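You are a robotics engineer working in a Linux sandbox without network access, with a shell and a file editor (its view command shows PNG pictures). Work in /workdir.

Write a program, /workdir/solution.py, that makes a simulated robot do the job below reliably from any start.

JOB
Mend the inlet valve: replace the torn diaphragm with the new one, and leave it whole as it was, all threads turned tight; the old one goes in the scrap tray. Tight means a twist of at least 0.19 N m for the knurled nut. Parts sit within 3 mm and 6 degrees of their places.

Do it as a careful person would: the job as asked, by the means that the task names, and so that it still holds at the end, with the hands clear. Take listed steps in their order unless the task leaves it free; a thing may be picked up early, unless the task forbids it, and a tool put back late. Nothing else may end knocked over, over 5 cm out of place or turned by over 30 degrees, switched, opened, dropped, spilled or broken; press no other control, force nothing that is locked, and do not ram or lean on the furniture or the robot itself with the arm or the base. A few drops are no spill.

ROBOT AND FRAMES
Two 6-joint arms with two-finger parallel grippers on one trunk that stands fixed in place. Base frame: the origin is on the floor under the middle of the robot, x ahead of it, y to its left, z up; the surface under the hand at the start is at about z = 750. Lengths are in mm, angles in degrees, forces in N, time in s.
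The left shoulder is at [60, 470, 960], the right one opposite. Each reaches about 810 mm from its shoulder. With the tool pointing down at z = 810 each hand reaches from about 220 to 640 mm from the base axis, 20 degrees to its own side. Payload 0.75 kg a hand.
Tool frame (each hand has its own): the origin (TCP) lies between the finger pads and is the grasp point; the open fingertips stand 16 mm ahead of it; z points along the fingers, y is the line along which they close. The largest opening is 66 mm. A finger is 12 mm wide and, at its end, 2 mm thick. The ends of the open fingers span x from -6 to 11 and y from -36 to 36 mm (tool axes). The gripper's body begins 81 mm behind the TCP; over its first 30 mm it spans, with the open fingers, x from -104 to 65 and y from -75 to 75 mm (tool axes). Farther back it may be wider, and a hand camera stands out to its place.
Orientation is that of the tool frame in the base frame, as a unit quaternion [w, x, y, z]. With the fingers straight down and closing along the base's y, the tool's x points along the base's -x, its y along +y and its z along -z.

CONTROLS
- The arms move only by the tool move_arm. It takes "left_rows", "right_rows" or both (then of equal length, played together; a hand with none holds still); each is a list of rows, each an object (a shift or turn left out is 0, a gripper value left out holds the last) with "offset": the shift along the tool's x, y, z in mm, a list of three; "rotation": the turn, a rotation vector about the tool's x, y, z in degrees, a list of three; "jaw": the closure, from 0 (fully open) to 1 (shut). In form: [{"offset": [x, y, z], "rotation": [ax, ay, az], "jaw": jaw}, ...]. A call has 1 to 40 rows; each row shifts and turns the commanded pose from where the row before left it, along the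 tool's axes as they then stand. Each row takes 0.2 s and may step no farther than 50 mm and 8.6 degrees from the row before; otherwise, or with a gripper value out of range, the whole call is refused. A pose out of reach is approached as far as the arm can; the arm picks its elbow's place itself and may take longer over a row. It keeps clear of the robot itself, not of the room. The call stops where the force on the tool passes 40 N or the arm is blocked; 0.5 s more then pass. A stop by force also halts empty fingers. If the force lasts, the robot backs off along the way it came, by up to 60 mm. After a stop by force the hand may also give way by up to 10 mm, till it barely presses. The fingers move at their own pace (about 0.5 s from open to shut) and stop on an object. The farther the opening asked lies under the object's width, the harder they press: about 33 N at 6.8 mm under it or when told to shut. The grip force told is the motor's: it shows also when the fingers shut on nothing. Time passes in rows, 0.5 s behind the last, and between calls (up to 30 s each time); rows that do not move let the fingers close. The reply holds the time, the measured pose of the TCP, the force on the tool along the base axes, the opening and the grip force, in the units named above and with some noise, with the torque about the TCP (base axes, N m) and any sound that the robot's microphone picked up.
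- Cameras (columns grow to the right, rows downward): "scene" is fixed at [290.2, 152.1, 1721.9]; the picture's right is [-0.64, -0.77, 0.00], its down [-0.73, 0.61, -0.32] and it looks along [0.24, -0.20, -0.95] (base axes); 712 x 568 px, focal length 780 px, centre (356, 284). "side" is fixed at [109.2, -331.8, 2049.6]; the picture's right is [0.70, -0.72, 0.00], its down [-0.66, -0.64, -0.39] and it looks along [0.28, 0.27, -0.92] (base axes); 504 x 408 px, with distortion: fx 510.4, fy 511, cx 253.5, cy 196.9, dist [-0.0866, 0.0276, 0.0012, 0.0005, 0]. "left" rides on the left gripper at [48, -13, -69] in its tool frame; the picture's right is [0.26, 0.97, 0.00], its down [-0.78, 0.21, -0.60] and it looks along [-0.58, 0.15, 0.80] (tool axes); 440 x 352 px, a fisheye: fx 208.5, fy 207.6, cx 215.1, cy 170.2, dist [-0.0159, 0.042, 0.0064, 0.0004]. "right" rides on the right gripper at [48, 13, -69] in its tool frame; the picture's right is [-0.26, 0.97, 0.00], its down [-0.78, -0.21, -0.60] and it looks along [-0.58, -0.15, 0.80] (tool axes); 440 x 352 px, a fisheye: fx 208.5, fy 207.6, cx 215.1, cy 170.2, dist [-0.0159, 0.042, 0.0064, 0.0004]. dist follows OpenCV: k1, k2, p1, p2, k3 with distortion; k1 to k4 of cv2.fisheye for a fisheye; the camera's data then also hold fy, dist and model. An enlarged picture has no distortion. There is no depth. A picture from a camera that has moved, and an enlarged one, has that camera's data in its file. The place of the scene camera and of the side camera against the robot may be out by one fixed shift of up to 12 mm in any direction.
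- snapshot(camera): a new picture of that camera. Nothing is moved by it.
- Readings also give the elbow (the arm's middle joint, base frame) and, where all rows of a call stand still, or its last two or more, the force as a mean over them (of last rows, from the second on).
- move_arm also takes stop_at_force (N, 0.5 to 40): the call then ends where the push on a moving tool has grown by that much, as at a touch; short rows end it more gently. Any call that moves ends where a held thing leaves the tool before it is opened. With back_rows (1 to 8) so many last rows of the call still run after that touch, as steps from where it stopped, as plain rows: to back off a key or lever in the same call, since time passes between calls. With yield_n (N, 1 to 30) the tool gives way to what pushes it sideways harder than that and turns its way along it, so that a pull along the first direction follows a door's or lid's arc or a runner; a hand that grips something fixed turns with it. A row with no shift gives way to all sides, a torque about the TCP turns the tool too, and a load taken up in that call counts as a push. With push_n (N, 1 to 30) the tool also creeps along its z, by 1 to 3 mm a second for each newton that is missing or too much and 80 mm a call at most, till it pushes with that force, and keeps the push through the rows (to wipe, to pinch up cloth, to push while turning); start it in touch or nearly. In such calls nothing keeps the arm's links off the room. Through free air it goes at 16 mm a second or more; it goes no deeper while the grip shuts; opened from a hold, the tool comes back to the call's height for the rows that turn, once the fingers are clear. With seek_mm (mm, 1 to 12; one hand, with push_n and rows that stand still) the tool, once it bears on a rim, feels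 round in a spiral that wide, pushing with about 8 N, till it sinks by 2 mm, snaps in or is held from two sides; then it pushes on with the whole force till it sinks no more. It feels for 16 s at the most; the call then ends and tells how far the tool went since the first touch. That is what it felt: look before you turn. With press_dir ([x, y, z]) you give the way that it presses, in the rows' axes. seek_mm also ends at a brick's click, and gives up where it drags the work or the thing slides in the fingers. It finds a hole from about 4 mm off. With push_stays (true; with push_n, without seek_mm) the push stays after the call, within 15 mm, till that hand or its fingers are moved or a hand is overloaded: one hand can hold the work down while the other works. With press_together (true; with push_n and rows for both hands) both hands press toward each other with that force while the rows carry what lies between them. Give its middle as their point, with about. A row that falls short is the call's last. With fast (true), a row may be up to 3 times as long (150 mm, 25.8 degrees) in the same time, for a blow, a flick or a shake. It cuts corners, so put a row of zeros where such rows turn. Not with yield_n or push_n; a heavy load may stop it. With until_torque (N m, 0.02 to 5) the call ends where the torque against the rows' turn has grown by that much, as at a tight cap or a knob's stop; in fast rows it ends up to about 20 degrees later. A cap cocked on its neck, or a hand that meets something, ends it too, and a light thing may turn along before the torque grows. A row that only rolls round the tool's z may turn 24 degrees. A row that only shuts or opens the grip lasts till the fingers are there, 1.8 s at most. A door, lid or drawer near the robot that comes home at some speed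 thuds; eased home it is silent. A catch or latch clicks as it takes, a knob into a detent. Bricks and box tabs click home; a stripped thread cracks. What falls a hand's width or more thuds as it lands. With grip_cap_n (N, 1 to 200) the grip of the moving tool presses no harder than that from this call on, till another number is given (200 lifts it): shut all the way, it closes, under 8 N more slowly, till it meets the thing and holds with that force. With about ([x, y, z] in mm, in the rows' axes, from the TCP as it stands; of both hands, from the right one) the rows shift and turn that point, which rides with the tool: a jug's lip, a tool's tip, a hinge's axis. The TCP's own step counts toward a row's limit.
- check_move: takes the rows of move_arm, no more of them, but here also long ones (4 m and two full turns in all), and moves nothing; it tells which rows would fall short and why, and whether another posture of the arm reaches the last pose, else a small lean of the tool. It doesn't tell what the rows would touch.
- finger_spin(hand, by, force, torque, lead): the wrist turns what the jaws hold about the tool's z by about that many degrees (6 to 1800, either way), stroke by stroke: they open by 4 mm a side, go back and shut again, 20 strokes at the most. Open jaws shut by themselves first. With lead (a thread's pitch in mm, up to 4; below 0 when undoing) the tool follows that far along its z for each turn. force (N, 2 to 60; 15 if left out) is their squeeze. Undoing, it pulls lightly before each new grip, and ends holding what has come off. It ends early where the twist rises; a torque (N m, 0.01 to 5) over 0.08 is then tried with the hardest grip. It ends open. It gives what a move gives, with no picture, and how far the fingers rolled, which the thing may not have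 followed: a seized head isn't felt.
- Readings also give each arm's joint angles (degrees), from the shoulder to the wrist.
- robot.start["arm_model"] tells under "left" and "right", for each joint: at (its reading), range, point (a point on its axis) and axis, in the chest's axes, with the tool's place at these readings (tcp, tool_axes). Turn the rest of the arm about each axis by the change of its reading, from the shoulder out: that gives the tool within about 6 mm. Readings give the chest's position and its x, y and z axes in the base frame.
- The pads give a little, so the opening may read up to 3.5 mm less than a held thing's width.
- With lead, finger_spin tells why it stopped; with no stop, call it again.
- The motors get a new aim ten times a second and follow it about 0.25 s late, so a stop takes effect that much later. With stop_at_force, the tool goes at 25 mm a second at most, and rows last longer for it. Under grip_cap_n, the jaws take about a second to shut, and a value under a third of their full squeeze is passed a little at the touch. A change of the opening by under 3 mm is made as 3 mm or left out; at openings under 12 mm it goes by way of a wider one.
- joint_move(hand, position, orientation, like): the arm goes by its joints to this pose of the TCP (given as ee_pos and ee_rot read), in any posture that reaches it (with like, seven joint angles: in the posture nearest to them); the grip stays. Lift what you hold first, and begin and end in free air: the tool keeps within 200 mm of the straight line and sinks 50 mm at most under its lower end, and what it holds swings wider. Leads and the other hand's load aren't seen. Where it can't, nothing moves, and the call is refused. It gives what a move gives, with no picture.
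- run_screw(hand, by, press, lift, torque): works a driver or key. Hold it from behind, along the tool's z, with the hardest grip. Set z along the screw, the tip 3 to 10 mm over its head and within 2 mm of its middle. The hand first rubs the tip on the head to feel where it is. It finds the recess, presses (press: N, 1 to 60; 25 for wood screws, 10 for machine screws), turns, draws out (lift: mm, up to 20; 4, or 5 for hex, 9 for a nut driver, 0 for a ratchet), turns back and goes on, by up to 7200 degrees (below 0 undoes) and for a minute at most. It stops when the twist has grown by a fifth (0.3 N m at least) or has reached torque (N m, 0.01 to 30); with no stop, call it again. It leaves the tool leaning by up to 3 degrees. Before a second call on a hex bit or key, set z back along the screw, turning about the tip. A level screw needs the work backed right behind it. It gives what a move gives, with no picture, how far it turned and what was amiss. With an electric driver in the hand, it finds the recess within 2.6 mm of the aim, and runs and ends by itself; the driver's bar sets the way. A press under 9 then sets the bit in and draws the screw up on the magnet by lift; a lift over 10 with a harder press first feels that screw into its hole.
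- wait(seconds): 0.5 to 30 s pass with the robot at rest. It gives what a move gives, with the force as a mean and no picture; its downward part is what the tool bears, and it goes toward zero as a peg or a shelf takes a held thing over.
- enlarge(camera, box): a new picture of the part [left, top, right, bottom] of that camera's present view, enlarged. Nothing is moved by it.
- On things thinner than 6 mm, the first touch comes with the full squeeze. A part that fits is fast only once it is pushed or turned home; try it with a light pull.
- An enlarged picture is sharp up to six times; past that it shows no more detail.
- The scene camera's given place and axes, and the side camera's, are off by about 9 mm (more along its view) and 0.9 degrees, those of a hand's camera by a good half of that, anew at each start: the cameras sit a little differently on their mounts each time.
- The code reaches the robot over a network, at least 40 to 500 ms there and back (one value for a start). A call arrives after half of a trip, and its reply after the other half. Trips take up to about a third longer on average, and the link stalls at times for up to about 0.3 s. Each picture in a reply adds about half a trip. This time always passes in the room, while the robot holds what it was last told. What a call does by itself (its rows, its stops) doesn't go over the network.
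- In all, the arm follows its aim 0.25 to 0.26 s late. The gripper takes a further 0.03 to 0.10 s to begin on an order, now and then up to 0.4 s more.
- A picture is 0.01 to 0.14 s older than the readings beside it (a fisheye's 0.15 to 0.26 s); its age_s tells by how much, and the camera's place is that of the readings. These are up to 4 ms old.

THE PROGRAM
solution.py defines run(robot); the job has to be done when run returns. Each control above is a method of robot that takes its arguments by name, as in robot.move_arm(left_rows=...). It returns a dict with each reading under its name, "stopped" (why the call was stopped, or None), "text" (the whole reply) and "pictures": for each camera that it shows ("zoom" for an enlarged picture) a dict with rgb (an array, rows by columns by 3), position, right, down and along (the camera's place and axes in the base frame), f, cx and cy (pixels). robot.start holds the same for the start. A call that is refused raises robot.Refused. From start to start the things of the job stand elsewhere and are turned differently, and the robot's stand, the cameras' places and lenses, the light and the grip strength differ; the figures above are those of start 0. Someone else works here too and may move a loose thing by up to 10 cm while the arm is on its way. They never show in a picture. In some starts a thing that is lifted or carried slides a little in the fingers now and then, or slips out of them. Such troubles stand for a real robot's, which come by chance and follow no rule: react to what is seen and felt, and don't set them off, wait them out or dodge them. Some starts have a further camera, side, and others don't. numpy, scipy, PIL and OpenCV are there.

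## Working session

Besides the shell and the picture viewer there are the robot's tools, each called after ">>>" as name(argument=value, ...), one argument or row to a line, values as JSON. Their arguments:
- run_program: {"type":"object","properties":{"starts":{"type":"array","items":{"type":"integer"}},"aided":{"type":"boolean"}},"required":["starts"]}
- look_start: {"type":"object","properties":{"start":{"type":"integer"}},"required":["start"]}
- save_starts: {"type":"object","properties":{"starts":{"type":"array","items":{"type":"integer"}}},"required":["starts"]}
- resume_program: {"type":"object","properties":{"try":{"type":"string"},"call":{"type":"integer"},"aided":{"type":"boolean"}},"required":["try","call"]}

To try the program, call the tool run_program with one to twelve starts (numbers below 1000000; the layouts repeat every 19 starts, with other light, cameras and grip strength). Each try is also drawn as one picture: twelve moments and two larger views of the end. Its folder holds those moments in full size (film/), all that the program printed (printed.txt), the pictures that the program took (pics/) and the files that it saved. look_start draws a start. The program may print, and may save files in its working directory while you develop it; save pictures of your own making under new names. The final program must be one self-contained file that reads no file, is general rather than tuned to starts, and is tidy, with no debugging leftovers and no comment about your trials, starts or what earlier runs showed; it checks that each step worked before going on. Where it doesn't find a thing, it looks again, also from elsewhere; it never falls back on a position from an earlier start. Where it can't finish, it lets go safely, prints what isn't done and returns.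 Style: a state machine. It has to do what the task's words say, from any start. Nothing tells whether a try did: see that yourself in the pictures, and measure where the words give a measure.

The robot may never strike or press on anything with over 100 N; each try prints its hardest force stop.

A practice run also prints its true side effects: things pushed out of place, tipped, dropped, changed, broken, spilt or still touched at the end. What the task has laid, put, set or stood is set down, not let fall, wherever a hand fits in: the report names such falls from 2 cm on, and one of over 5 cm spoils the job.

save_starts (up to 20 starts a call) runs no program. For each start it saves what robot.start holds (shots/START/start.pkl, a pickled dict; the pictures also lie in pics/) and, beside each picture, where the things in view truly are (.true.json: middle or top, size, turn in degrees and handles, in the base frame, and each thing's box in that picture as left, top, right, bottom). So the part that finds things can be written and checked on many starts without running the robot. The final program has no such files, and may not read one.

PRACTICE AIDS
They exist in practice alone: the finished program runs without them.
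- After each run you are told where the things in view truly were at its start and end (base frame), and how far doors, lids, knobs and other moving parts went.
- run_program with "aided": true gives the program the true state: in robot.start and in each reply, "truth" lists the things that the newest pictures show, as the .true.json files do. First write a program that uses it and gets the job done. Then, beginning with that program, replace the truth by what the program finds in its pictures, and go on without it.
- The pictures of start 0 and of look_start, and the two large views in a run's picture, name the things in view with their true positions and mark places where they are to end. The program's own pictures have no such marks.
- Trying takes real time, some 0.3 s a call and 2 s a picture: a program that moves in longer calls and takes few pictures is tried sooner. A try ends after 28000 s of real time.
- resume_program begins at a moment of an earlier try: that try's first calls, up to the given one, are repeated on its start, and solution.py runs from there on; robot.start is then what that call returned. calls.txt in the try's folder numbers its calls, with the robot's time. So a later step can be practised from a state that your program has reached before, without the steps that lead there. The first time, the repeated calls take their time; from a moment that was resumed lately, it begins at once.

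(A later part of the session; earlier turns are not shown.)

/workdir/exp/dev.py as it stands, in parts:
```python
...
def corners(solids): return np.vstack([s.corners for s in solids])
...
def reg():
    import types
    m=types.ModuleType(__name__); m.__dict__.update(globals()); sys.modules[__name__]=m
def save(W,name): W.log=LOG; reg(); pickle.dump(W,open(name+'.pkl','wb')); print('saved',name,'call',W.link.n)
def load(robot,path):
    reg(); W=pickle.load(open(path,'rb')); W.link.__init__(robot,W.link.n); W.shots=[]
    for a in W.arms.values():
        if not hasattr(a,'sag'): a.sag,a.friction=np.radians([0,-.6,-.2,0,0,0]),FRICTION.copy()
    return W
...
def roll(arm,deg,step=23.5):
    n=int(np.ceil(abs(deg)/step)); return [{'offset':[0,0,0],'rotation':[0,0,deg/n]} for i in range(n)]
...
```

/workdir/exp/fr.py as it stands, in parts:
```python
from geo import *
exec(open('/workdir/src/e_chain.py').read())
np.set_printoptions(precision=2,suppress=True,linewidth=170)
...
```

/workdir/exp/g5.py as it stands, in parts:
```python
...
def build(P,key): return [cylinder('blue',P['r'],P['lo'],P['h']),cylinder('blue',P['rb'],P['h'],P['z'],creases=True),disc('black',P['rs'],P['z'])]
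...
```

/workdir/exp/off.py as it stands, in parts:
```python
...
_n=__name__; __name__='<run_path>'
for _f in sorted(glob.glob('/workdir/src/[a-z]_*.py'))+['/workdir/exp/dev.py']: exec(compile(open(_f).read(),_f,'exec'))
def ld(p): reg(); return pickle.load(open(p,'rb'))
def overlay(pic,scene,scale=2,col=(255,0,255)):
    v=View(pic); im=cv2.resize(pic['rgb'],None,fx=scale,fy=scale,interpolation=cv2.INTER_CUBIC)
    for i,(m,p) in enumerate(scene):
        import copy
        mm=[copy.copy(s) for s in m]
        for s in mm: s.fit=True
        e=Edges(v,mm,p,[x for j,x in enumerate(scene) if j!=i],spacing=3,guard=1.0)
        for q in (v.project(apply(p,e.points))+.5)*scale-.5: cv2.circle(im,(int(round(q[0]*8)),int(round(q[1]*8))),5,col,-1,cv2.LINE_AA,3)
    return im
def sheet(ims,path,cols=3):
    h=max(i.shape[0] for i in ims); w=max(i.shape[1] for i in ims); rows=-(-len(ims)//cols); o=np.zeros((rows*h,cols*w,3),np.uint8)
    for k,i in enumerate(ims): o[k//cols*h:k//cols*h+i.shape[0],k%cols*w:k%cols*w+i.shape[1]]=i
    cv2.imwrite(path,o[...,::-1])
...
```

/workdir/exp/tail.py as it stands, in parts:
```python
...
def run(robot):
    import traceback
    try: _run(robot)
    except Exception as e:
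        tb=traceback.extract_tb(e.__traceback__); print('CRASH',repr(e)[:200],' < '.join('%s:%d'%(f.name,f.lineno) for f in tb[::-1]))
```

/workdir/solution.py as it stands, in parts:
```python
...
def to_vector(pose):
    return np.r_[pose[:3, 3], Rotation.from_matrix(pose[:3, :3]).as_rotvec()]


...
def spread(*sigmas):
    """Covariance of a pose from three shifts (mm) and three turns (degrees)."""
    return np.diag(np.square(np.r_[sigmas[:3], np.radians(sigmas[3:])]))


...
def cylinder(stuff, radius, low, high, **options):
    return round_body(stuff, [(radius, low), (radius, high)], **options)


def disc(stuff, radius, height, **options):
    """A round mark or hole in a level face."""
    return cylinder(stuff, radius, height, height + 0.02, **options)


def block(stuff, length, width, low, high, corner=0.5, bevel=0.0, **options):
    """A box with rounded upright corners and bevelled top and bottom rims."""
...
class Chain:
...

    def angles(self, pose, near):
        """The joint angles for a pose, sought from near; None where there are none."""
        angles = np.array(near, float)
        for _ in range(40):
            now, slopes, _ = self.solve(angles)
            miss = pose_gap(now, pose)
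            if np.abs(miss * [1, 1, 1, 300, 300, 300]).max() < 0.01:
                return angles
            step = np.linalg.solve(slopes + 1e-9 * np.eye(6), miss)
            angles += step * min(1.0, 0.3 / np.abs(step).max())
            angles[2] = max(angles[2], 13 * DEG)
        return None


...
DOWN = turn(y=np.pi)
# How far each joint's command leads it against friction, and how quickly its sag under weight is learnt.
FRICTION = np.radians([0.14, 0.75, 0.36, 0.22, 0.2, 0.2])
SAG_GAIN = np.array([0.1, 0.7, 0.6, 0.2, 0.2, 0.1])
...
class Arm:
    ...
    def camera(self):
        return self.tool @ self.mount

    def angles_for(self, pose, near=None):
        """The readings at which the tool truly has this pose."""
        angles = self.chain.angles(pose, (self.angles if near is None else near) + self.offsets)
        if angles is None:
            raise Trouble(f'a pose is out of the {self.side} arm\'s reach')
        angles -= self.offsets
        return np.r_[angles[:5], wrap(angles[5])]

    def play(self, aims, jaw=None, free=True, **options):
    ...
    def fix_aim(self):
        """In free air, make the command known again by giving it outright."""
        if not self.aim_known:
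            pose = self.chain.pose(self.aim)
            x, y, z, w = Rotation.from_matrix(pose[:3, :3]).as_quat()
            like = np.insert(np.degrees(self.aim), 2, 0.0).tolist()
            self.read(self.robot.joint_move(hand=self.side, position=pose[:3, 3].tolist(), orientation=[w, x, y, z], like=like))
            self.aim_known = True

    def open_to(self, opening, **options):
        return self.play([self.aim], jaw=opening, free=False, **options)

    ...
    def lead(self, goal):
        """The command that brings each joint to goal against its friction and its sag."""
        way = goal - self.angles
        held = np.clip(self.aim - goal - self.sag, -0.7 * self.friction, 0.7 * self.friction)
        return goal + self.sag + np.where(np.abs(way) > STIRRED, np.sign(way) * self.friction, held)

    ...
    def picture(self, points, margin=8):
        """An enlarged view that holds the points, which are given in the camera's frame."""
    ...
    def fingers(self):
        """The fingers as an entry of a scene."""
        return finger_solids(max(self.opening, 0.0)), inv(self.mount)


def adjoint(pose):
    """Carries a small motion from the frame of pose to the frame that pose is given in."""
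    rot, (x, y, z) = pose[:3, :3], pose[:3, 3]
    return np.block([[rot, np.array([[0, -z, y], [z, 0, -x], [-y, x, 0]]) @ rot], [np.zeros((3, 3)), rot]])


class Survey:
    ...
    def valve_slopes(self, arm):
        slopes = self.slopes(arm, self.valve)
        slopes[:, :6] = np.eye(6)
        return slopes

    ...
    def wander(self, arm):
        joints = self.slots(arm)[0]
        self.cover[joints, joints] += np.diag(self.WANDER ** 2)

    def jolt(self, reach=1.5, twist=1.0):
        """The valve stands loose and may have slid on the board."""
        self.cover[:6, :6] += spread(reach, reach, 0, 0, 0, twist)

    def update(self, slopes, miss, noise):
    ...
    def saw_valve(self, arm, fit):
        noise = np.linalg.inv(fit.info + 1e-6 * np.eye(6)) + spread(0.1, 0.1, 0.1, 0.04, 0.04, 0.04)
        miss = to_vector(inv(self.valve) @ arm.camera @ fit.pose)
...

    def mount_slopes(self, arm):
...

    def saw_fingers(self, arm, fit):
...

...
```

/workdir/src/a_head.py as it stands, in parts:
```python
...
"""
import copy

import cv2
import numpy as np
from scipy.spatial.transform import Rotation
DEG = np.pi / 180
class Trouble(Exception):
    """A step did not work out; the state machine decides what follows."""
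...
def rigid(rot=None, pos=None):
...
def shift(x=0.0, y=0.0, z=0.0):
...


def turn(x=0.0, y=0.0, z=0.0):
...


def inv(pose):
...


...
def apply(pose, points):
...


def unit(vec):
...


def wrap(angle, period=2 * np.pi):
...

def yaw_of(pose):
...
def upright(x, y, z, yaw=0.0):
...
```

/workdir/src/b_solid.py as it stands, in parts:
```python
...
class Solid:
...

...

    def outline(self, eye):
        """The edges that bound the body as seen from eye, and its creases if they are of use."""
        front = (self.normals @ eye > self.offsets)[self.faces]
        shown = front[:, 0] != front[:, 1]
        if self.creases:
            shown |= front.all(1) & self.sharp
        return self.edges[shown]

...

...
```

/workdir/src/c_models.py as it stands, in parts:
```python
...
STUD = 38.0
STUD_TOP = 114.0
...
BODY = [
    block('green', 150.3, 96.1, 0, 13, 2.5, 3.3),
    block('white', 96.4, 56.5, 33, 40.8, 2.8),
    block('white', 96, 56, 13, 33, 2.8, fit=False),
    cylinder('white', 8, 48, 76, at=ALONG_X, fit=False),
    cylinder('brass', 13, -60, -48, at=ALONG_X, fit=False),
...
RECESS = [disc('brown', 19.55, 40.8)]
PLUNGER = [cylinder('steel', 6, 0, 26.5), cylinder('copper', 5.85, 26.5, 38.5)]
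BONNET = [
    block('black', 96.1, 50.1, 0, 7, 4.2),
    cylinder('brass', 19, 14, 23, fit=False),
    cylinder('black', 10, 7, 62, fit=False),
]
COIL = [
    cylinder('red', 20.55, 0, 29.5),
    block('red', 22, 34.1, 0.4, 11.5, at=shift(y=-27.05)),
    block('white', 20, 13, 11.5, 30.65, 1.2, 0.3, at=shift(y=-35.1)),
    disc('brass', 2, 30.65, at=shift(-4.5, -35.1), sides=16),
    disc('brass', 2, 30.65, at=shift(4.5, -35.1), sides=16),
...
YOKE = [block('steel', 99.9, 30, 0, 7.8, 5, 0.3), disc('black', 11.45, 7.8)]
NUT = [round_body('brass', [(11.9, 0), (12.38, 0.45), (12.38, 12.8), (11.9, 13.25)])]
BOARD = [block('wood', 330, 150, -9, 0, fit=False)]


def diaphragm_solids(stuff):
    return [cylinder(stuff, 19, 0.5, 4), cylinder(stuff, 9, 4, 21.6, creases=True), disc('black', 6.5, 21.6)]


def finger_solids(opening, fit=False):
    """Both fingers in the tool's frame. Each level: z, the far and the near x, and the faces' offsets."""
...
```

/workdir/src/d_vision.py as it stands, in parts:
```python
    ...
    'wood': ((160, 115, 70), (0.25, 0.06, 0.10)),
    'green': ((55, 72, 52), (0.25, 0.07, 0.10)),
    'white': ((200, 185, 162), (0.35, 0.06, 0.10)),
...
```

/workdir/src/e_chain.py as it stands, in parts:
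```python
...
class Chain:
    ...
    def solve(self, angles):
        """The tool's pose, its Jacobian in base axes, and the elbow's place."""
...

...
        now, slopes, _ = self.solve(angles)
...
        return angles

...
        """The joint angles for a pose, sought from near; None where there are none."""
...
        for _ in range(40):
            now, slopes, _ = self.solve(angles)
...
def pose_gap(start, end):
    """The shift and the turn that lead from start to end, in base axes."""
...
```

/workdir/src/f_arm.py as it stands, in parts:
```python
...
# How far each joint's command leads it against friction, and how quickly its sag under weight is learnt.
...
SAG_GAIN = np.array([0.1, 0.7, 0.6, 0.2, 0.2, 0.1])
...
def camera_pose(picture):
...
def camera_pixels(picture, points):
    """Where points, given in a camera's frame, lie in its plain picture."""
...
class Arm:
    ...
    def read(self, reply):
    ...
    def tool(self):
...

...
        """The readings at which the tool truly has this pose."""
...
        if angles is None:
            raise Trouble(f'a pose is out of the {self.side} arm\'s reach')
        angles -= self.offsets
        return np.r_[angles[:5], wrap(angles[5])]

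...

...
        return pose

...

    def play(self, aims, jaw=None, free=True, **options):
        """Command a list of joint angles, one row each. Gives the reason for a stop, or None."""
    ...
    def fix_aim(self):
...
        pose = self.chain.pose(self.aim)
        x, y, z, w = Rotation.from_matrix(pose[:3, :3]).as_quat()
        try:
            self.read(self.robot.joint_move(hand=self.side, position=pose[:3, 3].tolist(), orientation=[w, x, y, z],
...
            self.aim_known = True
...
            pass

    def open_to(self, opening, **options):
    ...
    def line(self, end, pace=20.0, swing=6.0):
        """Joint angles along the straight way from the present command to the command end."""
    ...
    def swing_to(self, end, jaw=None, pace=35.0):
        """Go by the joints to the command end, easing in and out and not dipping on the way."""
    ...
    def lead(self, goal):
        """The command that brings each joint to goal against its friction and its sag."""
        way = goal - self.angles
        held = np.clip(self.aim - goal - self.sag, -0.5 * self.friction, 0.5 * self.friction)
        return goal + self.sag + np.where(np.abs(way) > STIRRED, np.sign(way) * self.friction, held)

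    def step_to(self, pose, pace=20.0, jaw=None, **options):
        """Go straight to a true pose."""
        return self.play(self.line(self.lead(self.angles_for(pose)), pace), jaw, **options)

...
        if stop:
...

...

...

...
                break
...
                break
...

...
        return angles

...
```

```bash
cd /workdir
python3 - <<'E'
import re
p='src/e_chain.py'; s=open(p).read()
s=s.replace('''    def angles(self, pose, near):
        """The joint angles for a pose, sought from near; None where there are none."""
        angles = np.array(near, float)
''','''    def rough(self, pose):
        """Joint angles of the usual posture that come near to a pose."""
        x, y = pose[:2, 3] - self.shoulder[:2]
        angles = np.r_[np.arctan2(y, x) * np.sign(self.axes[0, 2]), np.radians([20, 80, 0, 80, 0])]
        now, slopes, _ = self.solve(angles)
        angles[5] = wrap(yaw_of(pose) - yaw_of(now)) * np.sign(slopes[5, 5])
        return angles

    def angles(self, pose, near=None):
        """The joint angles for a pose, sought from near; None where there are none."""
        angles = self.rough(pose) if near is None else np.array(near, float)
''')
open(p,'w').write(s)
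p='src/f_arm.py'; s=open(p).read()
s=s.replace('''    def angles_for(self, pose, near=None):
        """The readings at which the tool truly has this pose."""
        angles = self.chain.angles(pose, (self.angles if near is None else near) + self.offsets)
        if angles is None:
            raise Trouble(f'a pose is out of the {self.side} arm\\'s reach')
        angles -= self.offsets
        return np.r_[angles[:5], wrap(angles[5])]
''','''    def angles_for(self, pose):
        """The readings at which the tool truly has this pose."""
        angles = self.chain.angles(pose)
        if angles is None:
            raise Trouble(f'a pose is out of the {self.side} arm\\'s reach')
        angles -= self.offsets
        return np.r_[angles[:5], wrap(angles[5])]

    def reaches(self, pose, elbow=24.0, roll=165.0):
        """Whether the arm can take a pose with its elbow bent and its wrist rolled within these degrees."""
        angles = self.chain.angles(pose)
        return angles is not None and elbow < angles[2] / DEG < 165 and abs(wrap(angles[5] - self.offsets[5])) < roll * DEG

    def eased(self, pose):
        """The pose, with the fingers leant outward as far as it takes to keep the elbow bent."""
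        axis = unit(np.cross(pose[:3, 3] - self.chain.shoulder, [0, 0, 1]))
        for lean in np.arange(0, 45, 3) * DEG:
            leant = rigid(turn(*axis * lean)[:3, :3] @ pose[:3, :3], pose[:3, 3])
            if self.reaches(leant, 30, 181):
                return leant
        return pose

    def rolled(self, pose, roll):
        """The pose, turned about the tool's axis till the last joint reads roll."""
        return self.chain.pose(np.r_[self.angles_for(pose)[:5], roll] + self.offsets)
''')
s=s.replace('''        """In free air, make the command known again by giving it outright."""
        if not self.aim_known:
            pose = self.chain.pose(self.aim)
            x, y, z, w = Rotation.from_matrix(pose[:3, :3]).as_quat()
            like = np.insert(np.degrees(self.aim), 2, 0.0).tolist()
            self.read(self.robot.joint_move(hand=self.side, position=pose[:3, 3].tolist(), orientation=[w, x, y, z], like=like))
            self.aim_known = True
''','''        """Rows add up small errors. In free air, make the command known again by giving it outright."""
        pose = self.chain.pose(self.aim)
        x, y, z, w = Rotation.from_matrix(pose[:3, :3]).as_quat()
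        try:
            self.read(self.robot.joint_move(hand=self.side, position=pose[:3, 3].tolist(), orientation=[w, x, y, z],
                                            like=np.insert(np.degrees(self.aim), 2, 0.0).tolist()))
            self.aim_known = True
        except self.robot.Refused:
            pass
''')
s=s.replace('''        """Go straight to a true pose."""
        return self.play(self.line(self.lead(self.angles_for(pose)), pace), jaw, **options)
''','''        """Go straight to a true pose."""
        return self.play(self.line(self.lead(self.angles_for(pose)), pace), jaw, **options)

    def travel(self, pose, jaw=None):
        """Go through free air to a true pose."""
        goal = self.angles_for(pose)
        self.fix_aim()
        stop = self.swing_to(self.lead(goal), jaw)
        if stop:
            raise Trouble(f'the {self.side} arm was stopped on its way: {stop}')

    def rise(self, height, pace=12.0):
        """Go straight up to a height."""
        pose = self.tool
        if height > pose[2, 3] + 1:
            self.step_to(self.eased(shift(z=height - pose[2, 3]) @ pose), pace)

    def relax(self):
        """Stay, without pressing on anything."""
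        self.play([self.angles + self.sag], free=False)

    def settle(self, pose, across=0.7, height=1.5, tries=8):
        """The joints stick and slip, so step towards a pose again and again. Gives the gap that is left."""
        for _ in range(tries):
            gap = pose_gap(self.tool, pose)
            if np.hypot(*gap[:2]) < across and abs(gap[2]) < height and np.linalg.norm(gap[3:]) < 1.5 * DEG:
                break
            if self.step_to(pose, 8.0):
                break
        return pose_gap(self.tool, pose)[:3]

    def swung(self, angles, height):
        """The joint angles with the shoulder alone turned till the tool is at a height."""
        angles = angles.copy()
        for _ in range(2):
            pose, slopes, _ = self.chain.solve(angles + self.offsets)
            angles[1] += (height - pose[2, 3]) / slopes[2, 1]
        return angles

    def poise(self, pose, gap, across, tries=9):
        """Hover over a pose where a dip of the shoulder alone will lead to it."""
        hover = self.swung(self.angles_for(pose), pose[2, 3] + gap)
        for number in range(tries):
            miss = pose_gap(self.chain.pose(self.swung(self.angles, pose[2, 3]) + self.offsets), pose)
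            level = abs(self.tool[2, 3] - pose[2, 3] - gap) < 0.5 * gap
            if level and np.hypot(*miss[:2]) < across * (1 + 0.1 * number) and np.linalg.norm(miss[3:]) < 1.5 * DEG:
                break
            if self.play(self.line(self.lead(hover), 8.0)):
                break

    def dip(self, height):
        """Go down a few millimetres by the shoulder alone, which keeps the other joints from slipping."""
        start, end = self.angles + self.sag, self.swung(self.angles, height) + self.sag
        lead = np.sign(end - start) * self.friction
        self.play([start] + list(np.linspace(start + 0.6 * lead, end + lead, 5)), free=False)

    def sink(self, pose, stride=9.0, lag=5.0):
        """Go down to a pose in strides, but no farther than where something bears the tool. Gives the height left."""
        above = self.tool[2, 3] - pose[2, 3]
        for height in np.linspace(above, 0, max(int(np.ceil(above / stride)), 1) + 1)[1:]:
            stop = self.step_to(shift(z=height) @ pose, 4.0, free=False)
            if stop or self.tool[2, 3] - pose[2, 3] - height > lag:
                break
        return self.tool[2, 3] - pose[2, 3]
''')
s=s.replace("FRICTION = np.radians([0.14, 0.75, 0.36, 0.22, 0.2, 0.2])","FRICTION = np.radians([0.14, 0.8, 0.28, 0.22, 0.22, 0.2])")
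s=s.replace("-0.7 * self.friction, 0.7 * self.friction)\n        return goal","-0.5 * self.friction, 0.5 * self.friction)\n        return goal")
open(p,'w').write(s)
p='src/b_solid.py'; s=open(p).read()
s=s.replace("import","import")
s=s.replace('''    def outline(self, eye):''','''    def moved(self, pose):
        other = copy.copy(self)
        other.corners, other.middle = apply(pose, self.corners), apply(pose, self.middle)
        other.normals = self.normals @ pose[:3, :3].T
        other.offsets = self.offsets + other.normals @ pose[:3, 3]
        return other

    def outline(self, eye):''')
s+='''

def corners_of(solids):
    return np.vstack([solid.corners for solid in solids])
'''
open(p,'w').write(s)
p='src/a_head.py'; s=open(p).read()
s=s.replace("import cv2\n","import copy\n\nimport cv2\n",1)
open(p,'w').write(s)
E
cat > /tmp/a.py <<'E'
exec(open('/workdir/exp/off.py').read())
W=ld('runs/014_start4/end.pkl'); W7=ld('runs/016_start7/cal.pkl')
import PIL.Image as I
for k in(0,4,7,11,15):
    s=pickle.load(open(f'shots/{k}/start.pkl','rb'))
    for c in('scene','right'):
        p=s['pictures'][c]; import json,glob
        T=json.load(open(glob.glob(f'shots/{k}/pics/*scene*.true.json')[0]))['things']; b=[t for t in T if 'board' in t['name']][0]; B=upright(*b['centre'][:2],759,b['yaw']*DEG)
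        pts=apply(B,[[x,y,z] for y,z in((-150,-9),(-90,0)) for x in np.linspace(-100,290,20)]); px=camera_pixels(p,apply(inv(camera_pose(p)),pts)).round().astype(int); px=np.clip(px,0,np.array(p['rgb'].shape[1::-1])-1)
        col=p['rgb'][px[:,1],px[:,0]]; print(k,c,np.median(col[:20],0),np.median(col[20:],0),end=' | ')
    print()
R=W.arms['right']; L=W.arms['left']
for a in(R,L): print(a.chain.rough(a.tool)/DEG,a.angles/DEG)
E
python3 /tmp/a.py
```

```text
0 scene [139.5 138.  124.5] [145.5 113.   74. ] | 0 right [152. 142. 124.] [135.   98.5  61. ] | 
4 scene [166. 152. 135.] [178.  135.   88.5] | 4 right [223.5 214.5 203.5] [226.5 197.  153. ] | 
7 scene [164.  171.  165.5] [181.  149.  104.5] | 7 right [197.  196.5 191. ] [209.5 178.  131.5] | 
11 scene [172.5 150.5 128. ] [158.  104.5  60.5] | 11 right [220.5 215.5 200. ] [203. 160. 108.] | 
15 scene [135.  124.  102.5] [123.   85.5  52.5] | 15 right [214.5 200.5 176. ] [203.5 151.5  98. ] | 
[50.91 20.   80.    0.   80.   50.81] [ 63.87  18.69 101.19 -40.57  46.72  90.31]
[ 8.48 20.   80.    0.   80.    8.36] [  9.22 -15.02 117.82  -2.86  76.59   4.48]
```

```bash
cd /workdir && python3 - <<'E'
p='src/d_vision.py'; s=open(p).read()
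s=s.replace("""    'green': (""","""    'table': ((160, 148, 128), (0.30, 0.06, 0.10)),
    'green': (""")
open(p,'w').write(s)
p='src/c_models.py'; s=open(p).read()
s=s.replace("""BOARD = [block('wood', 330, 150, -9, 0, fit=False)]
""","""BOARD = [block('wood', 620, 230, -9, 0, fit=False)]
TABLE = [block('table', 700, 1400, -20, 0, fit=False, at=shift(x=550))]
""")
s=s.replace("cylinder(stuff, 9, 4, 21.6, creases=True), disc('black', 6.5, 21.6)]","cylinder(stuff, 9, 4, 21.6, creases=True), disc('black', 6.5, 21.6)]")
open(p,'w').write(s)
E
cat > src/g_bench.py <<'E'


# ---------------------------------------------------------------- what lies where

TABLE_TOP = 750.0
BOARD_THICKNESS = 9.0


class Part:
    """A loose part. It rides on its host (the survey's valve, an arm's camera, another part or None) at local."""

    def __init__(self, name, solids, seat, entry, grasp, opening, width, yaws=None):
        self.name, self.solids, self.seat = name, solids, seat
        self.entry = entry                          # how high over its seat it meets its guides
        self.grasp = grasp                          # the TCP's height over its foot
        self.opening, self.width = opening, width   # the jaws' opening before and in the grip
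        self.yaws = yaws                            # the hand's turns on it in degrees; None for a round part
        self.host, self.local = None, None
        self.corners = corners_of(solids)
        self.radius = np.linalg.norm(self.corners[:, :2], axis=1).max()


class Bench:
    """The valve and its parts, and the looks that keep their poses up to date."""

    def __init__(self, survey):
        self.survey = survey
        self.board = None
        self.nuts = [Part('nut', NUT, shift(x, 0, 102.3), 11.7, 20.2, 38, 23.8) for x in (-STUD, STUD)]
        self.yoke = Part('yoke', YOKE, shift(z=94.5), 19.5, 17.8, 46, 28.8, (0, 180))
        self.coil = Part('coil', COIL, shift(z=65), 39, 31, 54, 40, (45, 135))
        self.bonnet = Part('bonnet', BONNET, shift(z=42), 72, 53, 36, 19, (0, 180))
        self.plunger = Part('plunger', PLUNGER, shift(z=13.6), 8, 27, 26, 10.4)
        self.old, self.new = (Part(name, diaphragm_solids(stuff), shift(z=30.4), 10.4, 28, 30, 16.5)
                              for name, stuff in (('torn diaphragm', 'brown'), ('new diaphragm', 'blue')))
        self.parts = self.nuts + [self.yoke, self.coil, self.bonnet, self.plunger, self.old, self.new]
        for part in self.parts[:-1]:
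            part.host, part.local = survey, part.seat
        self.plunger.host = self.old

    def frame(self, host):
        if host is None:
            return np.eye(4)
        if isinstance(host, Part):
            return self.pose(host)
        return host.camera if isinstance(host, Arm) else host.valve

    def pose(self, part):
        return self.frame(part.host) @ part.local

    def hand_over(self, part, host, pose=None):
        part.host, part.local = host, inv(self.frame(host)) @ (self.pose(part) if pose is None else pose)

    def held_by(self, arm):
        return next((part for part in self.parts if part.host is arm), None)

    def body(self):
        """The bare valve; its recess shows only while the bonnet is off."""
        return BODY + ([] if self.bonnet.host is self.survey else RECESS)

    def scenery(self, arm, without):
        """All but some things, as the arm's camera is to see them."""
        floor = self.survey.valve[2, 3]
        things = [(TABLE, shift(z=floor - BOARD_THICKNESS)), (BOARD, shift(z=floor - self.board[2, 3]) @ self.board)]
        things += [(part.solids, self.pose(part)) for part in self.parts if part.local is not None and part not in without]
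        if self.survey not in without:
            things.append((BODY, self.survey.valve))
        to_camera = inv(arm.camera)
        return [arm.fingers()] + [(solids, to_camera @ pose) for solids, pose in things]

    def see_valve(self, arm):
        """Fit the valve, with the parts on it, to a new picture. Tells whether it was found."""
        survey = self.survey
        upper = [part for part in self.nuts + [self.yoke, self.coil, self.bonnet] if part.host is survey]
        model = self.body() + [solid.moved(part.local) for part in upper for solid in part.solids]
        survey.wander(arm)
        doubt = 1.5 * survey.doubt(survey.valve_slopes(arm)) + spread(0.7, 0.7, 0.7, 0.3, 0.3, 0.3)
        view = arm.picture(apply(inv(arm.camera) @ survey.valve, corners_of(model)), 8 + min(30, 2 * np.sqrt(doubt[0, 0])))
        others = self.scenery(arm, upper + [survey, self.old, self.new] if len(upper) == 0 else upper + [survey])
        fit = fit_model(view, model, inv(arm.camera) @ survey.valve, doubt, others)
        for _ in range(3):
            if fit.share > 0.85 or doubt[0, 0] < 9:
                break
            fit = max(fit, fit_model(view, model, fit.pose, spread(4, 4, 4, 2, 2, 2), others), key=lambda f: f.share)
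        if fit.share > 0.6 and fit.count > 40:
            survey.saw_valve(arm, fit)
            return True
        return False

    def see_part(self, arm, part, doubt, least=0.55):
        """Fit a part to a new picture; doubt is the covariance of its present pose. Tells whether it was found."""
        guess = inv(arm.camera) @ self.pose(part)
        reach = 2.5 * np.sqrt(doubt[0, 0]) * arm.lens['f'] / np.linalg.norm(guess[:3, 3])
        view = arm.picture(apply(guess, part.corners), 10 + reach)
        guess = inv(arm.camera) @ self.pose(part)
        riders = [other for other in self.parts if other.host is part]
        model = part.solids + [solid.moved(rider.local) for rider in riders for solid in rider.solids]
        fit = fit_model(view, model, guess, doubt, self.scenery(arm, [part] + riders))
        if fit.share > least and fit.count > 25:
            self.hand_over(part, part.host, arm.camera @ fit.pose)
            return True
        return False

    def see_fingers(self, arm):
        """Tie the camera's mount to the fingers that it sees."""
        solids = finger_solids(arm.opening, fit=True)
        view = arm.picture(apply(inv(arm.mount), [[x, y * (arm.opening / 2 + 8), z] for x in (-15, 20)
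                                                  for y in (-1, 1) for z in (22, -15)]))
        doubt = 1.5 * self.survey.doubt(self.survey.mount_slopes(arm)) + spread(0.5, 0.5, 0.5, 0.2, 0.2, 0.2)
        fit = fit_model(view, solids, inv(arm.mount), doubt, self.scenery(arm, [])[1:])
        if fit.share > 0.6:
            self.survey.saw_fingers(arm, fit)
E
cat > src/h_hand.py <<'E'


# ---------------------------------------------------------------- handling the parts

CLEAR = 146.0   # height over the board at which a fingertip or a carried part passes over the valve
# The hand's outline in the tool's frame: x from and to, half the width, and the z that it comes down to.
HAND_BOXES = [(-104, 65, 75, -81), (25, 75, 36, -52)]


class Hand:
    """What one arm does with the parts."""

    def __init__(self, arm, bench):
        self.arm, self.bench, self.survey = arm, bench, bench.survey

    def cruising_height(self):
        part = self.bench.held_by(self.arm)
        return self.survey.valve[2, 3] + CLEAR + max(16.4, part.grasp if part else 0)

    def go_over(self, pose, jaw=None):
        """Rise, and cross to above a pose of the tool."""
        arm, height = self.arm, self.cruising_height()
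        arm.rise(height, 20.0)
        arm.travel(arm.eased(shift(z=max(height - pose[2, 3], 0)) @ pose), jaw)

    def clearance(self, tool):
        """How far the hand's body stays from the studs."""
        tops = apply(inv(tool) @ self.survey.valve, [[x, 0, STUD_TOP + 8] for x in (-STUD, STUD)])
        gaps = [np.linalg.norm(np.maximum([low - x, x - high, abs(y) - half, z - depth], 0))
                for low, high, half, depth in HAND_BOXES for x, y, z in tops]
        return min(gaps)

    def best(self, tools):
        """The index of the handiest of some tool poses."""
        def cost(tool):
            if not self.arm.reaches(tool, 18):
                return np.inf
            return abs(self.arm.angles_for(tool)[5]) + 0.3 * max(20 - self.clearance(tool), 0)
        costs = [cost(tool) for tool in tools]
        if np.isinf(min(costs)):
            raise Trouble(f'the {self.arm.side} arm does not reach far enough')
        return int(np.argmin(costs))

    def grasp_on(self, part, yaw):
        """The tool's pose in the part's frame. The pads' middle lies a little towards the camera."""
        return upright(0, 0, part.grasp, yaw) @ DOWN @ shift(x=0 if part in self.bench.nuts else -1.5)

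    def look(self, part, reach=2.0, lean=0.5):
        """Find a part that is not in a hand; reach (mm) and lean (degrees) tell how unsure its pose is."""
        return self.bench.see_part(self.arm, part, spread(reach, reach, min(reach, 1.5), lean, lean, 2 * reach if part.yaws else 0.1))

    def look_at_load(self, part):
        """Find how a part lies in the fingers."""
        turned = adjoint(inv(self.bench.pose(part)) @ self.arm.tool @ shift(x=2, z=12))
        for scale in (1, 3):
            doubt = turned @ spread(1.2 * scale, 0.5, 1.2 * scale, 0.7, 2 * scale, 1.5 if part.yaws else 0.1) @ turned.T
            if self.bench.see_part(self.arm, part, doubt):
                return True
        return False

    def holds(self, part):
        return abs(self.arm.opening - part.width) < 2.2

    def tool_for(self, part, pose):
        """The tool's pose that gives the held part a pose."""
        return pose @ inv(self.arm.mount @ part.local)

    def pick(self, part, yaws):
        """Grip a part, with the hand at the handiest of some turns (degrees) on it, and lift it clear."""
        arm, bench = self.arm, self.bench
        grasps = [self.grasp_on(part, yaw * DEG) for yaw in yaws]
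        grasp = grasps[self.best([bench.pose(part) @ grasp for grasp in grasps])]
        self.go_over(bench.pose(part) @ grasp, part.opening)
        for height, reach in ((48, 3.0), (24, 1.5)):
            pose = shift(z=height) @ bench.pose(part) @ grasp
            if pose[2, 3] < arm.tool[2, 3]:
                arm.step_to(arm.eased(pose))
            if part.host is not None:
                bench.see_valve(arm)
            if not self.look(part, reach, reach):
                raise Trouble(f'the {part.name} is not where it was')
        gap = arm.settle(bench.pose(part) @ grasp, 0.9, 1.5)
        if np.linalg.norm(gap) > 3.5:
            raise Trouble(f'the hand does not get down to the {part.name}')
        arm.open_to(0)
        if not self.holds(part):
            raise Trouble(f'the grip on the {part.name} is {arm.opening} mm wide')
        in_tool = inv(arm.tool) @ bench.pose(part)
        in_tool[1, 3] = 0
        guided = part.entry if part.host is not None else 0
        bench.hand_over(part, arm, arm.tool @ in_tool)
        self.survey.jolt(0.7, 0.5)
        start = arm.tool[2, 3]
        arm.rise(start + 8, 2.0)
        arm.rise(start + guided + 14, 6.0)
        if not (self.holds(part) and self.look_at_load(part)):
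            raise Trouble(f'the {part.name} did not come with the hand')

    def let_go(self, part, host):
        """Open the fingers round a part that is borne, and draw them off it."""
        arm = self.arm
        arm.relax()
        self.bench.hand_over(part, host)
        arm.open_to(part.opening)
        arm.rise(arm.tool[2, 3] + 26, 6.0)

    def set_down(self, part, spots):
        """Stand the held part on the handiest of some poses."""
        arm = self.arm
        spot = spots[self.best([self.tool_for(part, spot) for spot in spots])]
        self.go_over(self.tool_for(part, spot))
        arm.step_to(shift(z=30) @ self.tool_for(part, spot))
        if not (self.holds(part) and self.look_at_load(part)):
            raise Trouble(f'the {part.name} was lost on the way')
        tool = self.tool_for(part, spot)
        arm.settle(shift(z=10) @ tool, 2.0, 2.5, 3)
        for depth in (3, 7):
            if arm.sink(shift(z=-depth) @ tool) > 2.5:
                break
        self.let_go(part, None)
        self.look(part, 2.0, 1.0)

    def insert(self, part, host, turns, push):
        """Lower the held part into its seat on host, at the handiest of some turns. push is the overtravel in mm."""
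        arm, bench = self.arm, self.bench
        seats = [part.seat @ turn(z=yaw * DEG) for yaw in turns]
        seat = seats[self.best([self.tool_for(part, bench.frame(host) @ seat) for seat in seats])]

        def tool(height):
            return self.tool_for(part, bench.frame(host) @ shift(z=height) @ seat)

        def look_at_host(reach):
            return bench.see_valve(arm) if host is self.survey else self.look(host, reach)

        self.go_over(tool(part.entry + 30))
        arm.step_to(arm.eased(tool(part.entry + 30)))
        if not look_at_host(3.0):
            raise Trouble(f'the seat of the {part.name} is not where it was')
        for _ in range(8):
            arm.settle(tool(part.entry + 12), 2.0, 3.0, 3)
            look_at_host(1.5)
            if not (self.holds(part) and self.look_at_load(part)):
                raise Trouble(f'the {part.name} was lost on the way')
            arm.poise(tool(part.entry - 1), 4.0, 0.4)
            arm.dip(tool(part.entry - 4.5)[2, 3])
            left = arm.sink(tool(-push)) - push
            self.survey.jolt(0.5, 0.4)
            if left < 0.5 - 0.25 * push:
                return
            arm.rise(tool(part.entry + 10)[2, 3], 5.0)
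        raise Trouble(f'the {part.name} does not go into its seat')
E
cat > build.sh <<'E'
#!/bin/bash
# usage: build.sh exp_script  (dev)  -> solution.py ;  build.sh  (final)
cd /workdir
if [ -z "$1" ]; then cat src/[a-z]_*.py > solution.py; else cat src/[a-z]_*.py exp/dev.py exp/dev2.py $1 exp/tail.py > solution.py; fi
python3 -m py_compile solution.py
E
cat > exp/dev2.py <<'E'

TRACE=[]; SHOTS=[]
def tr(*a):
    TRACE.append(' '.join(str(x) for x in a))
def _wrap(cls,name,after):
    f=getattr(cls,name)
    def g(self,*a,**k):
        r=f(self,*a,**k); after(self,r,*a,**k); return r
    setattr(cls,name,g)
_fit=fit_model; LAST={}
def fit_model(view,solids,guess,prior,others=()):
    f=_fit(view,solids,guess,prior,others); LAST.update(fit=f,guess=guess,solids=solids,prior=prior,others=others); return f
def _seen(what):
    def after(self,r,arm,part=None,*a,**k):
        f=LAST['fit']; nm=what if part is None else part.name+('@hand' if part.host is arm else '')
        tr('  see#%d'%len(SHOTS),nm,r,'%.2f n%d'%(f.share,f.count),(to_vector(inv(LAST['guess'])@f.pose)/U).round(1))
        ok,jpg=cv2.imencode('.jpg',arm.shot['rgb'],[1,95])
        SHOTS.append(dict(tag=nm,pic={**arm.shot,'rgb':None},jpg=jpg,call=arm.robot.n,truth=arm.robot.last.get('truth'),cam=arm.camera,mount=arm.mount,**LAST))
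    return after
_wrap(Bench,'see_valve',_seen('valve')); _wrap(Bench,'see_part',_seen('')); _wrap(Bench,'see_fingers',_seen('fingers'))
_wrap(Arm,'settle',lambda s,r,*a,**k:tr('  settle',r.round(1),'call',s.robot.n))
_wrap(Arm,'poise',lambda s,r,pose,*a,**k:tr('  poise',pose_gap(s.chain.pose(s.swung(s.angles,pose[2,3])+s.offsets),pose)[:2].round(1),'up %.1f'%(s.tool[2,3]-pose[2,3]),'call',s.robot.n))
_wrap(Arm,'dip',lambda s,r,h:tr('  dip lag %.1f'%(s.tool[2,3]-h),'F %.1f'%s.force[2]))
_wrap(Arm,'sink',lambda s,r,pose,*a,**k:tr('  sink left %.1f'%r,pose_gap(pose,s.tool)[:2].round(1),'F %.1f'%s.force[2]))
_wrap(Arm,'open_to',lambda s,r,o,**k:tr('  jaw',o,s.opening,r or ''))
for _n in('pick','set_down','insert'):
    def _mk(n):
        f=getattr(Hand,n)
        def g(self,part,*a,**k):
            tr(n.upper(),part.name,'call',self.arm.robot.n); return f(self,part,*a,**k)
        setattr(Hand,n,g)
    _mk(_n)
def dump():
    open('trace.txt','w').write('\n'.join(TRACE)+'\n'); reg(); pickle.dump(SHOTS,open('shots.pkl','wb'))
E
sed -i "s#+\['/workdir/exp/dev.py'\]#+['/workdir/exp/dev.py','/workdir/exp/dev2.py']#" exp/off.py
cat >> exp/off.py <<'E'
def pic_of(s): return {**s['pic'],'rgb':cv2.imdecode(s['jpg'],1)}
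def show(run,ids,cols=4,scale=.75):
    S=ld(f'/workdir/runs/{run}/shots.pkl')
    ims=[cv2.resize(overlay(pic_of(S[i]),[(S[i]['solids'],S[i]['fit'].pose)]+list(S[i]['others']),1,only=1),None,fx=scale,fy=scale,interpolation=cv2.INTER_AREA) for i in ids]
    for i,im in zip(ids,ims): cv2.putText(im,str(i),(3,14),0,.5,(0,255,0),1)
    sheet(ims,'/tmp/o.png',min(cols,len(ims))); return S
E
sed -i 's/def overlay(pic,scene,scale=2,col=(255,0,255)):/def overlay(pic,scene,scale=2,col=(255,0,255),only=99):/; s/for i,(m,p) in enumerate(scene):$/for i,(m,p) in enumerate(scene[:only]):/' exp/off.py
sed -i 's/    try: _run(robot)/    try: _run(robot)/; $ a\    dump()' exp/tail.py
cat > exp/e11.py <<'E'

def run(robot):
    W=load(robot,'/workdir/runs/018_start4/end.pkl'); L,R=W.arms['left'],W.arms['right']
    R.sag=np.radians([0,-1.3,-.3,0,0,0]); R.friction=FRICTION.copy(); R.aim=R.angles+R.sag; R.fix_aim()
    B=W.bench=Bench(W.survey); H=W.hand=Hand(R,B); B.board=upright(456,-36,759,-100*DEG)
    d=W.survey.valve[:3,3]-[426,-95,759]
    def put(p,x,y,z,yaw): p.host=None; p.local=shift(*d)@upright(x,y,z,yaw*DEG)
    put(B.nuts[0],501,-211,759,0); put(B.nuts[1],499,-253,759,0); put(B.yoke,453,-304,759,1); put(B.new,411,-233,759,0); put(B.bonnet,289,-228,755,-88); put(B.coil,390,-315,762,-44)
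    B.plunger.host=R; B.plunger.local=inv(R.mount)@shift(z=26.5)@turn(x=np.pi); H.look_at_load(B.plunger)
    try:
        H.insert(B.plunger,B.new,range(0,360,30),5); H.let_go(B.plunger,B.new); H.look(B.new); save(W,'a')
        H.pick(B.old,(15,195)); H.set_down(B.old,[shift(*d)@upright(290,-60,750,y*DEG) for y in range(0,360,30)]); save(W,'b')
        H.pick(B.new,range(0,360,30))
        yaw=(yaw_of(R.tool@DOWN)-yaw_of(B.pose(B.new)))/DEG
        H.insert(B.new,W.survey,(15-yaw,195-yaw),5); H.let_go(B.new,W.survey); H.look(B.new)
    finally:
        save(W,'end')
E
./build.sh exp/e11.py; cat exp/tail.py
```

```text
_run=run
def run(robot):
    import traceback
    try: _run(robot)
    except Exception as e:
        tb=traceback.extract_tb(e.__traceback__); print('CRASH',repr(e)[:200],' < '.join('%s:%d'%(f.name,f.lineno) for f in tb[::-1]))
    dump()
```

>>> resume_program(
  try="018_start4",
  call=460,
  aided=true,
)

```text
start 4: the program ran to its end; ended at 633 s after 11 calls; force stops 0; side effects: inlet plunger is still touched; inlet spring is still touched; picture: runs/024_start4/film.png
truly, at the start (base frame, mm): inlet valve body middle [428.0, -96.0, 816.0], turned -89.0 degrees; new diaphragm middle [411.0, -233.0, 770.0], turned -100.0 degrees; valve bonnet middle [428.0, -96.0, 832.0], turned -89.0 degrees; spacer ring middle [428.0, -96.0, 819.0], turned -89.0 degrees; solenoid coil middle [416.0, -96.0, 839.0], turned -89.0 degrees; yoke plate middle [428.0, -96.0, 857.0], turned -89.0 degrees; coil plug middle [393.0, -97.0, 842.0], turned -89.0 degrees; knurled nut middle [427.0, -58.0, 869.0], turned -89.0 degrees; knurled nut middle [429.0, -134.0, 869.0], turned -89.0 degrees; inlet scrap top [435.0, 186.0, 763.0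], turned -100.0 degrees; scrap tray middle [435.0, 186.0, 770.0], turned -100.0 degrees; inlet valve parts board middle [456.0, -36.0, 754.0], turned -100.0 degrees
truly, at the end (base frame, mm): inlet valve body middle [426.0, -95.0, 816.0], turned -87.0 degrees; new diaphragm middle [411.0, -233.0, 770.0], turned -100.0 degrees; plunger middle [412.0, -233.0, 809.0], turned 2.0 degrees; return spring middle [412.0, -233.0, 825.0], turned 2.0 degrees; valve bonnet middle [287.0, -228.0, 787.0], turned -88.0 degrees; spacer ring middle [289.0, -229.0, 775.0], turned -88.0 degrees; solenoid coil middle [382.0, -323.0, 778.0], turned -44.0 degrees; yoke plate middle [453.0, -304.0, 763.0], turned 1.0 degrees; coil plug middle [366.0, -340.0, 778.0], turned -44.0 degrees; knurled nut middle [499.0, -253.0, 766.0], turned -13.0 degrees; knurled nut middle [501.0, -211.0, 766.0], turned 29.0 degrees; torn diaphragm middle [427.0, -95.0, 800.0], turned -87.0 degrees; inlet scrap top [435.0, 186.0, 763.0], turned -100.0 degrees; inlet valve parts board middle [456.0, -36.0, 754.0], turned -100.0 degrees; teal napkin middle [619.0, -506.0, 769.0], its own corners [[691.0, -514.0, 752.0], [665.0, -587.0, 751.0], [624.0, -536.0, 799.0], [642.0, -422.0, 751.0]], 26% lying open; scrap tray middle [435.0, 186.0, 770.0], turned -100.0 degrees
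saved end call 471
CRASH Trouble('the plunger was lost on the way') insert:1079 < g:1261 < run:1276 < run:1287
```

```bash
cd /workdir && cat runs/024_start4/trace.txt; python3 -c "
exec(open('/workdir/exp/off.py').read())
show('024_start4',range(6),3,.9)"
```

```text
  see#0 plunger@hand True 0.63 n88 [-0.7  0.3 -0.8 -0.2  1.5 -0. ]
INSERT plunger call 462
  see#1 new diaphragm True 0.80 n279 [-2.2  0.2  0.2 -0.  -0.3  0. ]
  settle [-1.3  0.1 -0.6] call 468
  see#2 new diaphragm True 0.85 n253 [ 0.1 -0.2  0.3 -0.  -0.2  0. ]
  see#3 plunger@hand False 0.50 n71 [-0.2  0.1 -0.5 -0.1 -0.2 -0. ]
  see#4 plunger@hand False 0.49 n49 [-0.3  0.1 -0.7 -0.1 -0.2 -0. ]Traceback (most recent call last):
  File "<string>", line 3, in <module>
    show('024_start4',range(6),3,.9)
    ~~~~^^^^^^^^^^^^^^^^^^^^^^^^^^^^
  File "<string>", line 49, in show
IndexError: list index out of range
```

View /tmp/o.png

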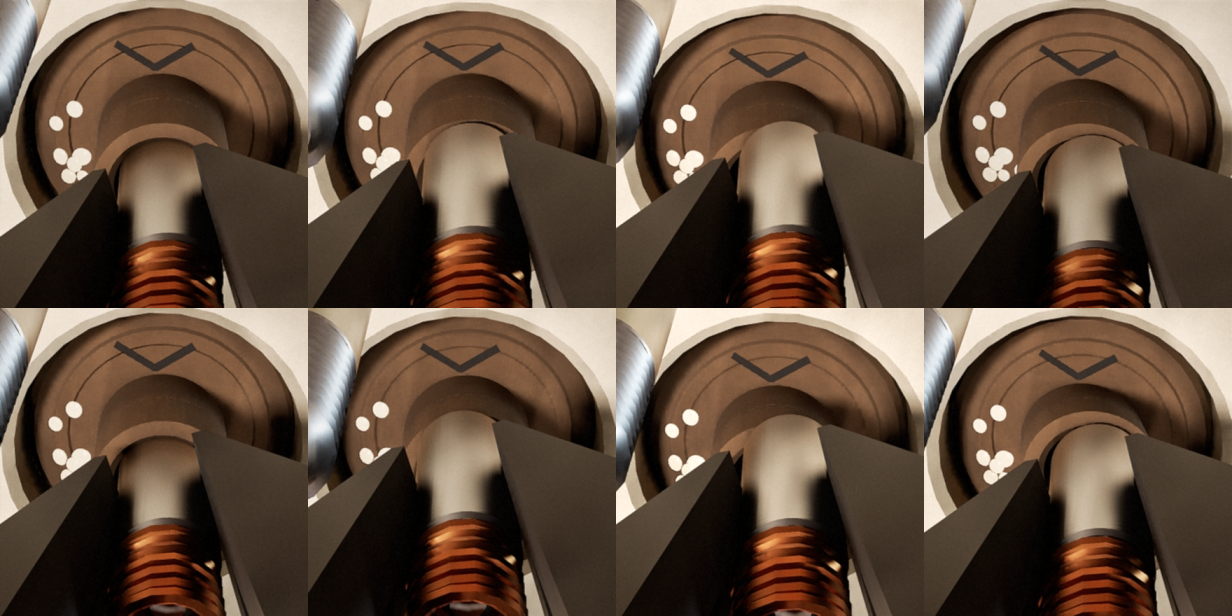

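```bash
cd /workdir && python3 -c "
exec(open('/workdir/exp/off.py').read())
show('024_start4',[0,2,3],3,1)"
```

```text
(no output)
```

View /tmp/o.png

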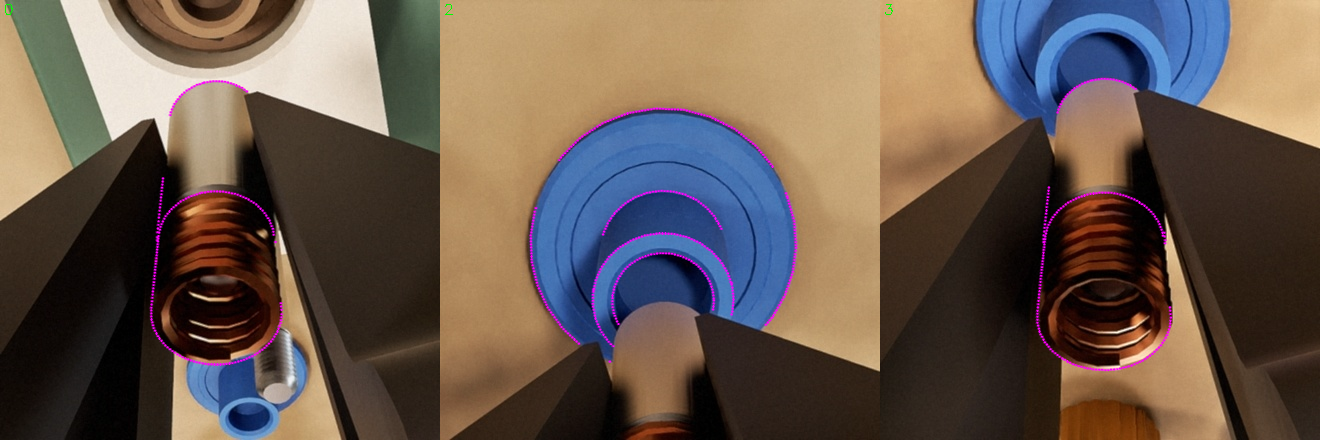

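```bash
cd /workdir && python3 - <<'E'
p='src/h_hand.py'; s=open(p).read()
a=s.index('    def look_at_load'); b=s.index('    def holds')
s=s[:a]+'''    def look_at_load(self, part):
        """Find how a part lies in the fingers. It is taken to lie as it was gripped unless it has clearly slid."""
        for scale in (1, 4):
            part.local = self.gripped
            pivot = adjoint(inv(self.bench.pose(part)) @ self.arm.tool @ shift(x=2, z=12))
            doubt = pivot @ spread(0.8 * scale, 0.5, 0.5 * scale, 0.7, 1.5 * scale, 1.5 if part.yaws else 0.1) @ pivot.T
            found = self.bench.see_part(self.arm, part, doubt, 0.4)
            slid = to_vector(inv(self.gripped) @ part.local)
            if found and (scale > 1 or slid @ np.linalg.solve(doubt, slid) < 12):
                self.gripped = self.gripped if scale == 1 else part.local
                return True
        return False

'''+s[b:]
s=s.replace("arm, bench, bench.survey\n","arm, bench, bench.survey\n        self.gripped = None\n")
s=s.replace("""        bench.hand_over(part, arm, arm.tool @ in_tool)
""","""        bench.hand_over(part, arm, arm.tool @ in_tool)
        self.gripped = part.local
""")
s=s.replace("""        for _ in range(8):
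            arm.settle""","""        for aside in SEARCH:
            arm.settle""")
s=s.replace("arm.poise(tool(part.entry - 1), 4.0, 0.4)","arm.poise(tool(part.entry - 1) @ shift(*aside), 4.0, 0.4)")
s=s.replace("""

class Hand:""","""
# Where the tries at a seat are aimed, along the tool's x and y.
SEARCH = [(0, 0), (0, 0), (0.9, 0), (-0.9, 0), (0, 0.9), (0, -0.9), (1.7, 0), (-1.7, 0), (0, 0), (0, 0)]


class Hand:""",1)
s=s.replace("-52)]\n\n# Where","-52)]\n# Where")
open(p,'w').write(s)
E
sed -i 's/B.plunger.local=inv(R.mount)@shift(z=26.5)@turn(x=np.pi);/H.gripped=B.plunger.local=inv(R.mount)@shift(z=27)@turn(x=np.pi);/' exp/e11.py; ./build.sh exp/e11.py
```

```text
(no output)
```

>>> resume_program(
  try="018_start4",
  call=460,
  aided=true,
)

```text
start 4: the program ran to its end; ended at 656 s after 31 calls; force stops 0; side effects: none; picture: runs/025_start4/film.png
truly, at the start (base frame, mm): inlet valve body middle [428.0, -96.0, 816.0], turned -89.0 degrees; new diaphragm middle [411.0, -233.0, 770.0], turned -100.0 degrees; valve bonnet middle [428.0, -96.0, 832.0], turned -89.0 degrees; spacer ring middle [428.0, -96.0, 819.0], turned -89.0 degrees; solenoid coil middle [416.0, -96.0, 839.0], turned -89.0 degrees; yoke plate middle [428.0, -96.0, 857.0], turned -89.0 degrees; coil plug middle [393.0, -97.0, 842.0], turned -89.0 degrees; knurled nut middle [427.0, -58.0, 869.0], turned -89.0 degrees; knurled nut middle [429.0, -134.0, 869.0], turned -89.0 degrees; inlet scrap top [435.0, 186.0, 763.0], turned -100.0 degrees; scrap tray middle [435.0, 186.0, 770.0], turned -100.0 degrees; inlet valve parts board middle [456.0, -36.0, 754.0], turned -100.0 degrees
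truly, at the end (base frame, mm): inlet valve body middle [426.0, -95.0, 816.0], turned -87.0 degrees; new diaphragm middle [410.0, -234.0, 770.0], turned -100.0 degrees; plunger middle [410.0, -233.0, 789.0], turned 2.0 degrees; return spring middle [410.0, -234.0, 805.0], turned 2.0 degrees; valve bonnet middle [287.0, -228.0, 787.0], turned -88.0 degrees; spacer ring middle [289.0, -229.0, 775.0], turned -88.0 degrees; solenoid coil middle [382.0, -323.0, 778.0], turned -44.0 degrees; yoke plate middle [453.0, -304.0, 763.0], turned 1.0 degrees; coil plug middle [366.0, -340.0, 778.0], turned -44.0 degrees; knurled nut middle [499.0, -253.0, 766.0], turned -13.0 degrees; knurled nut middle [501.0, -211.0, 766.0], turned 29.0 degrees; torn diaphragm middle [427.0, -95.0, 800.0], turned -87.0 degrees; inlet scrap top [435.0, 186.0, 763.0], turned -100.0 degrees; inlet valve parts board middle [456.0, -36.0, 754.0], turned -100.0 degrees; scrap tray middle [435.0, 186.0, 770.0], turned -100.0 degrees; inlet valve leaflet middle [758.0, 107.0, 883.0], turned -96.0 degrees
saved a call 485
saved end call 491
CRASH Trouble('the torn diaphragm is not where it was') pick:1024 < g:1269 < run:1285 < run:1295
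```

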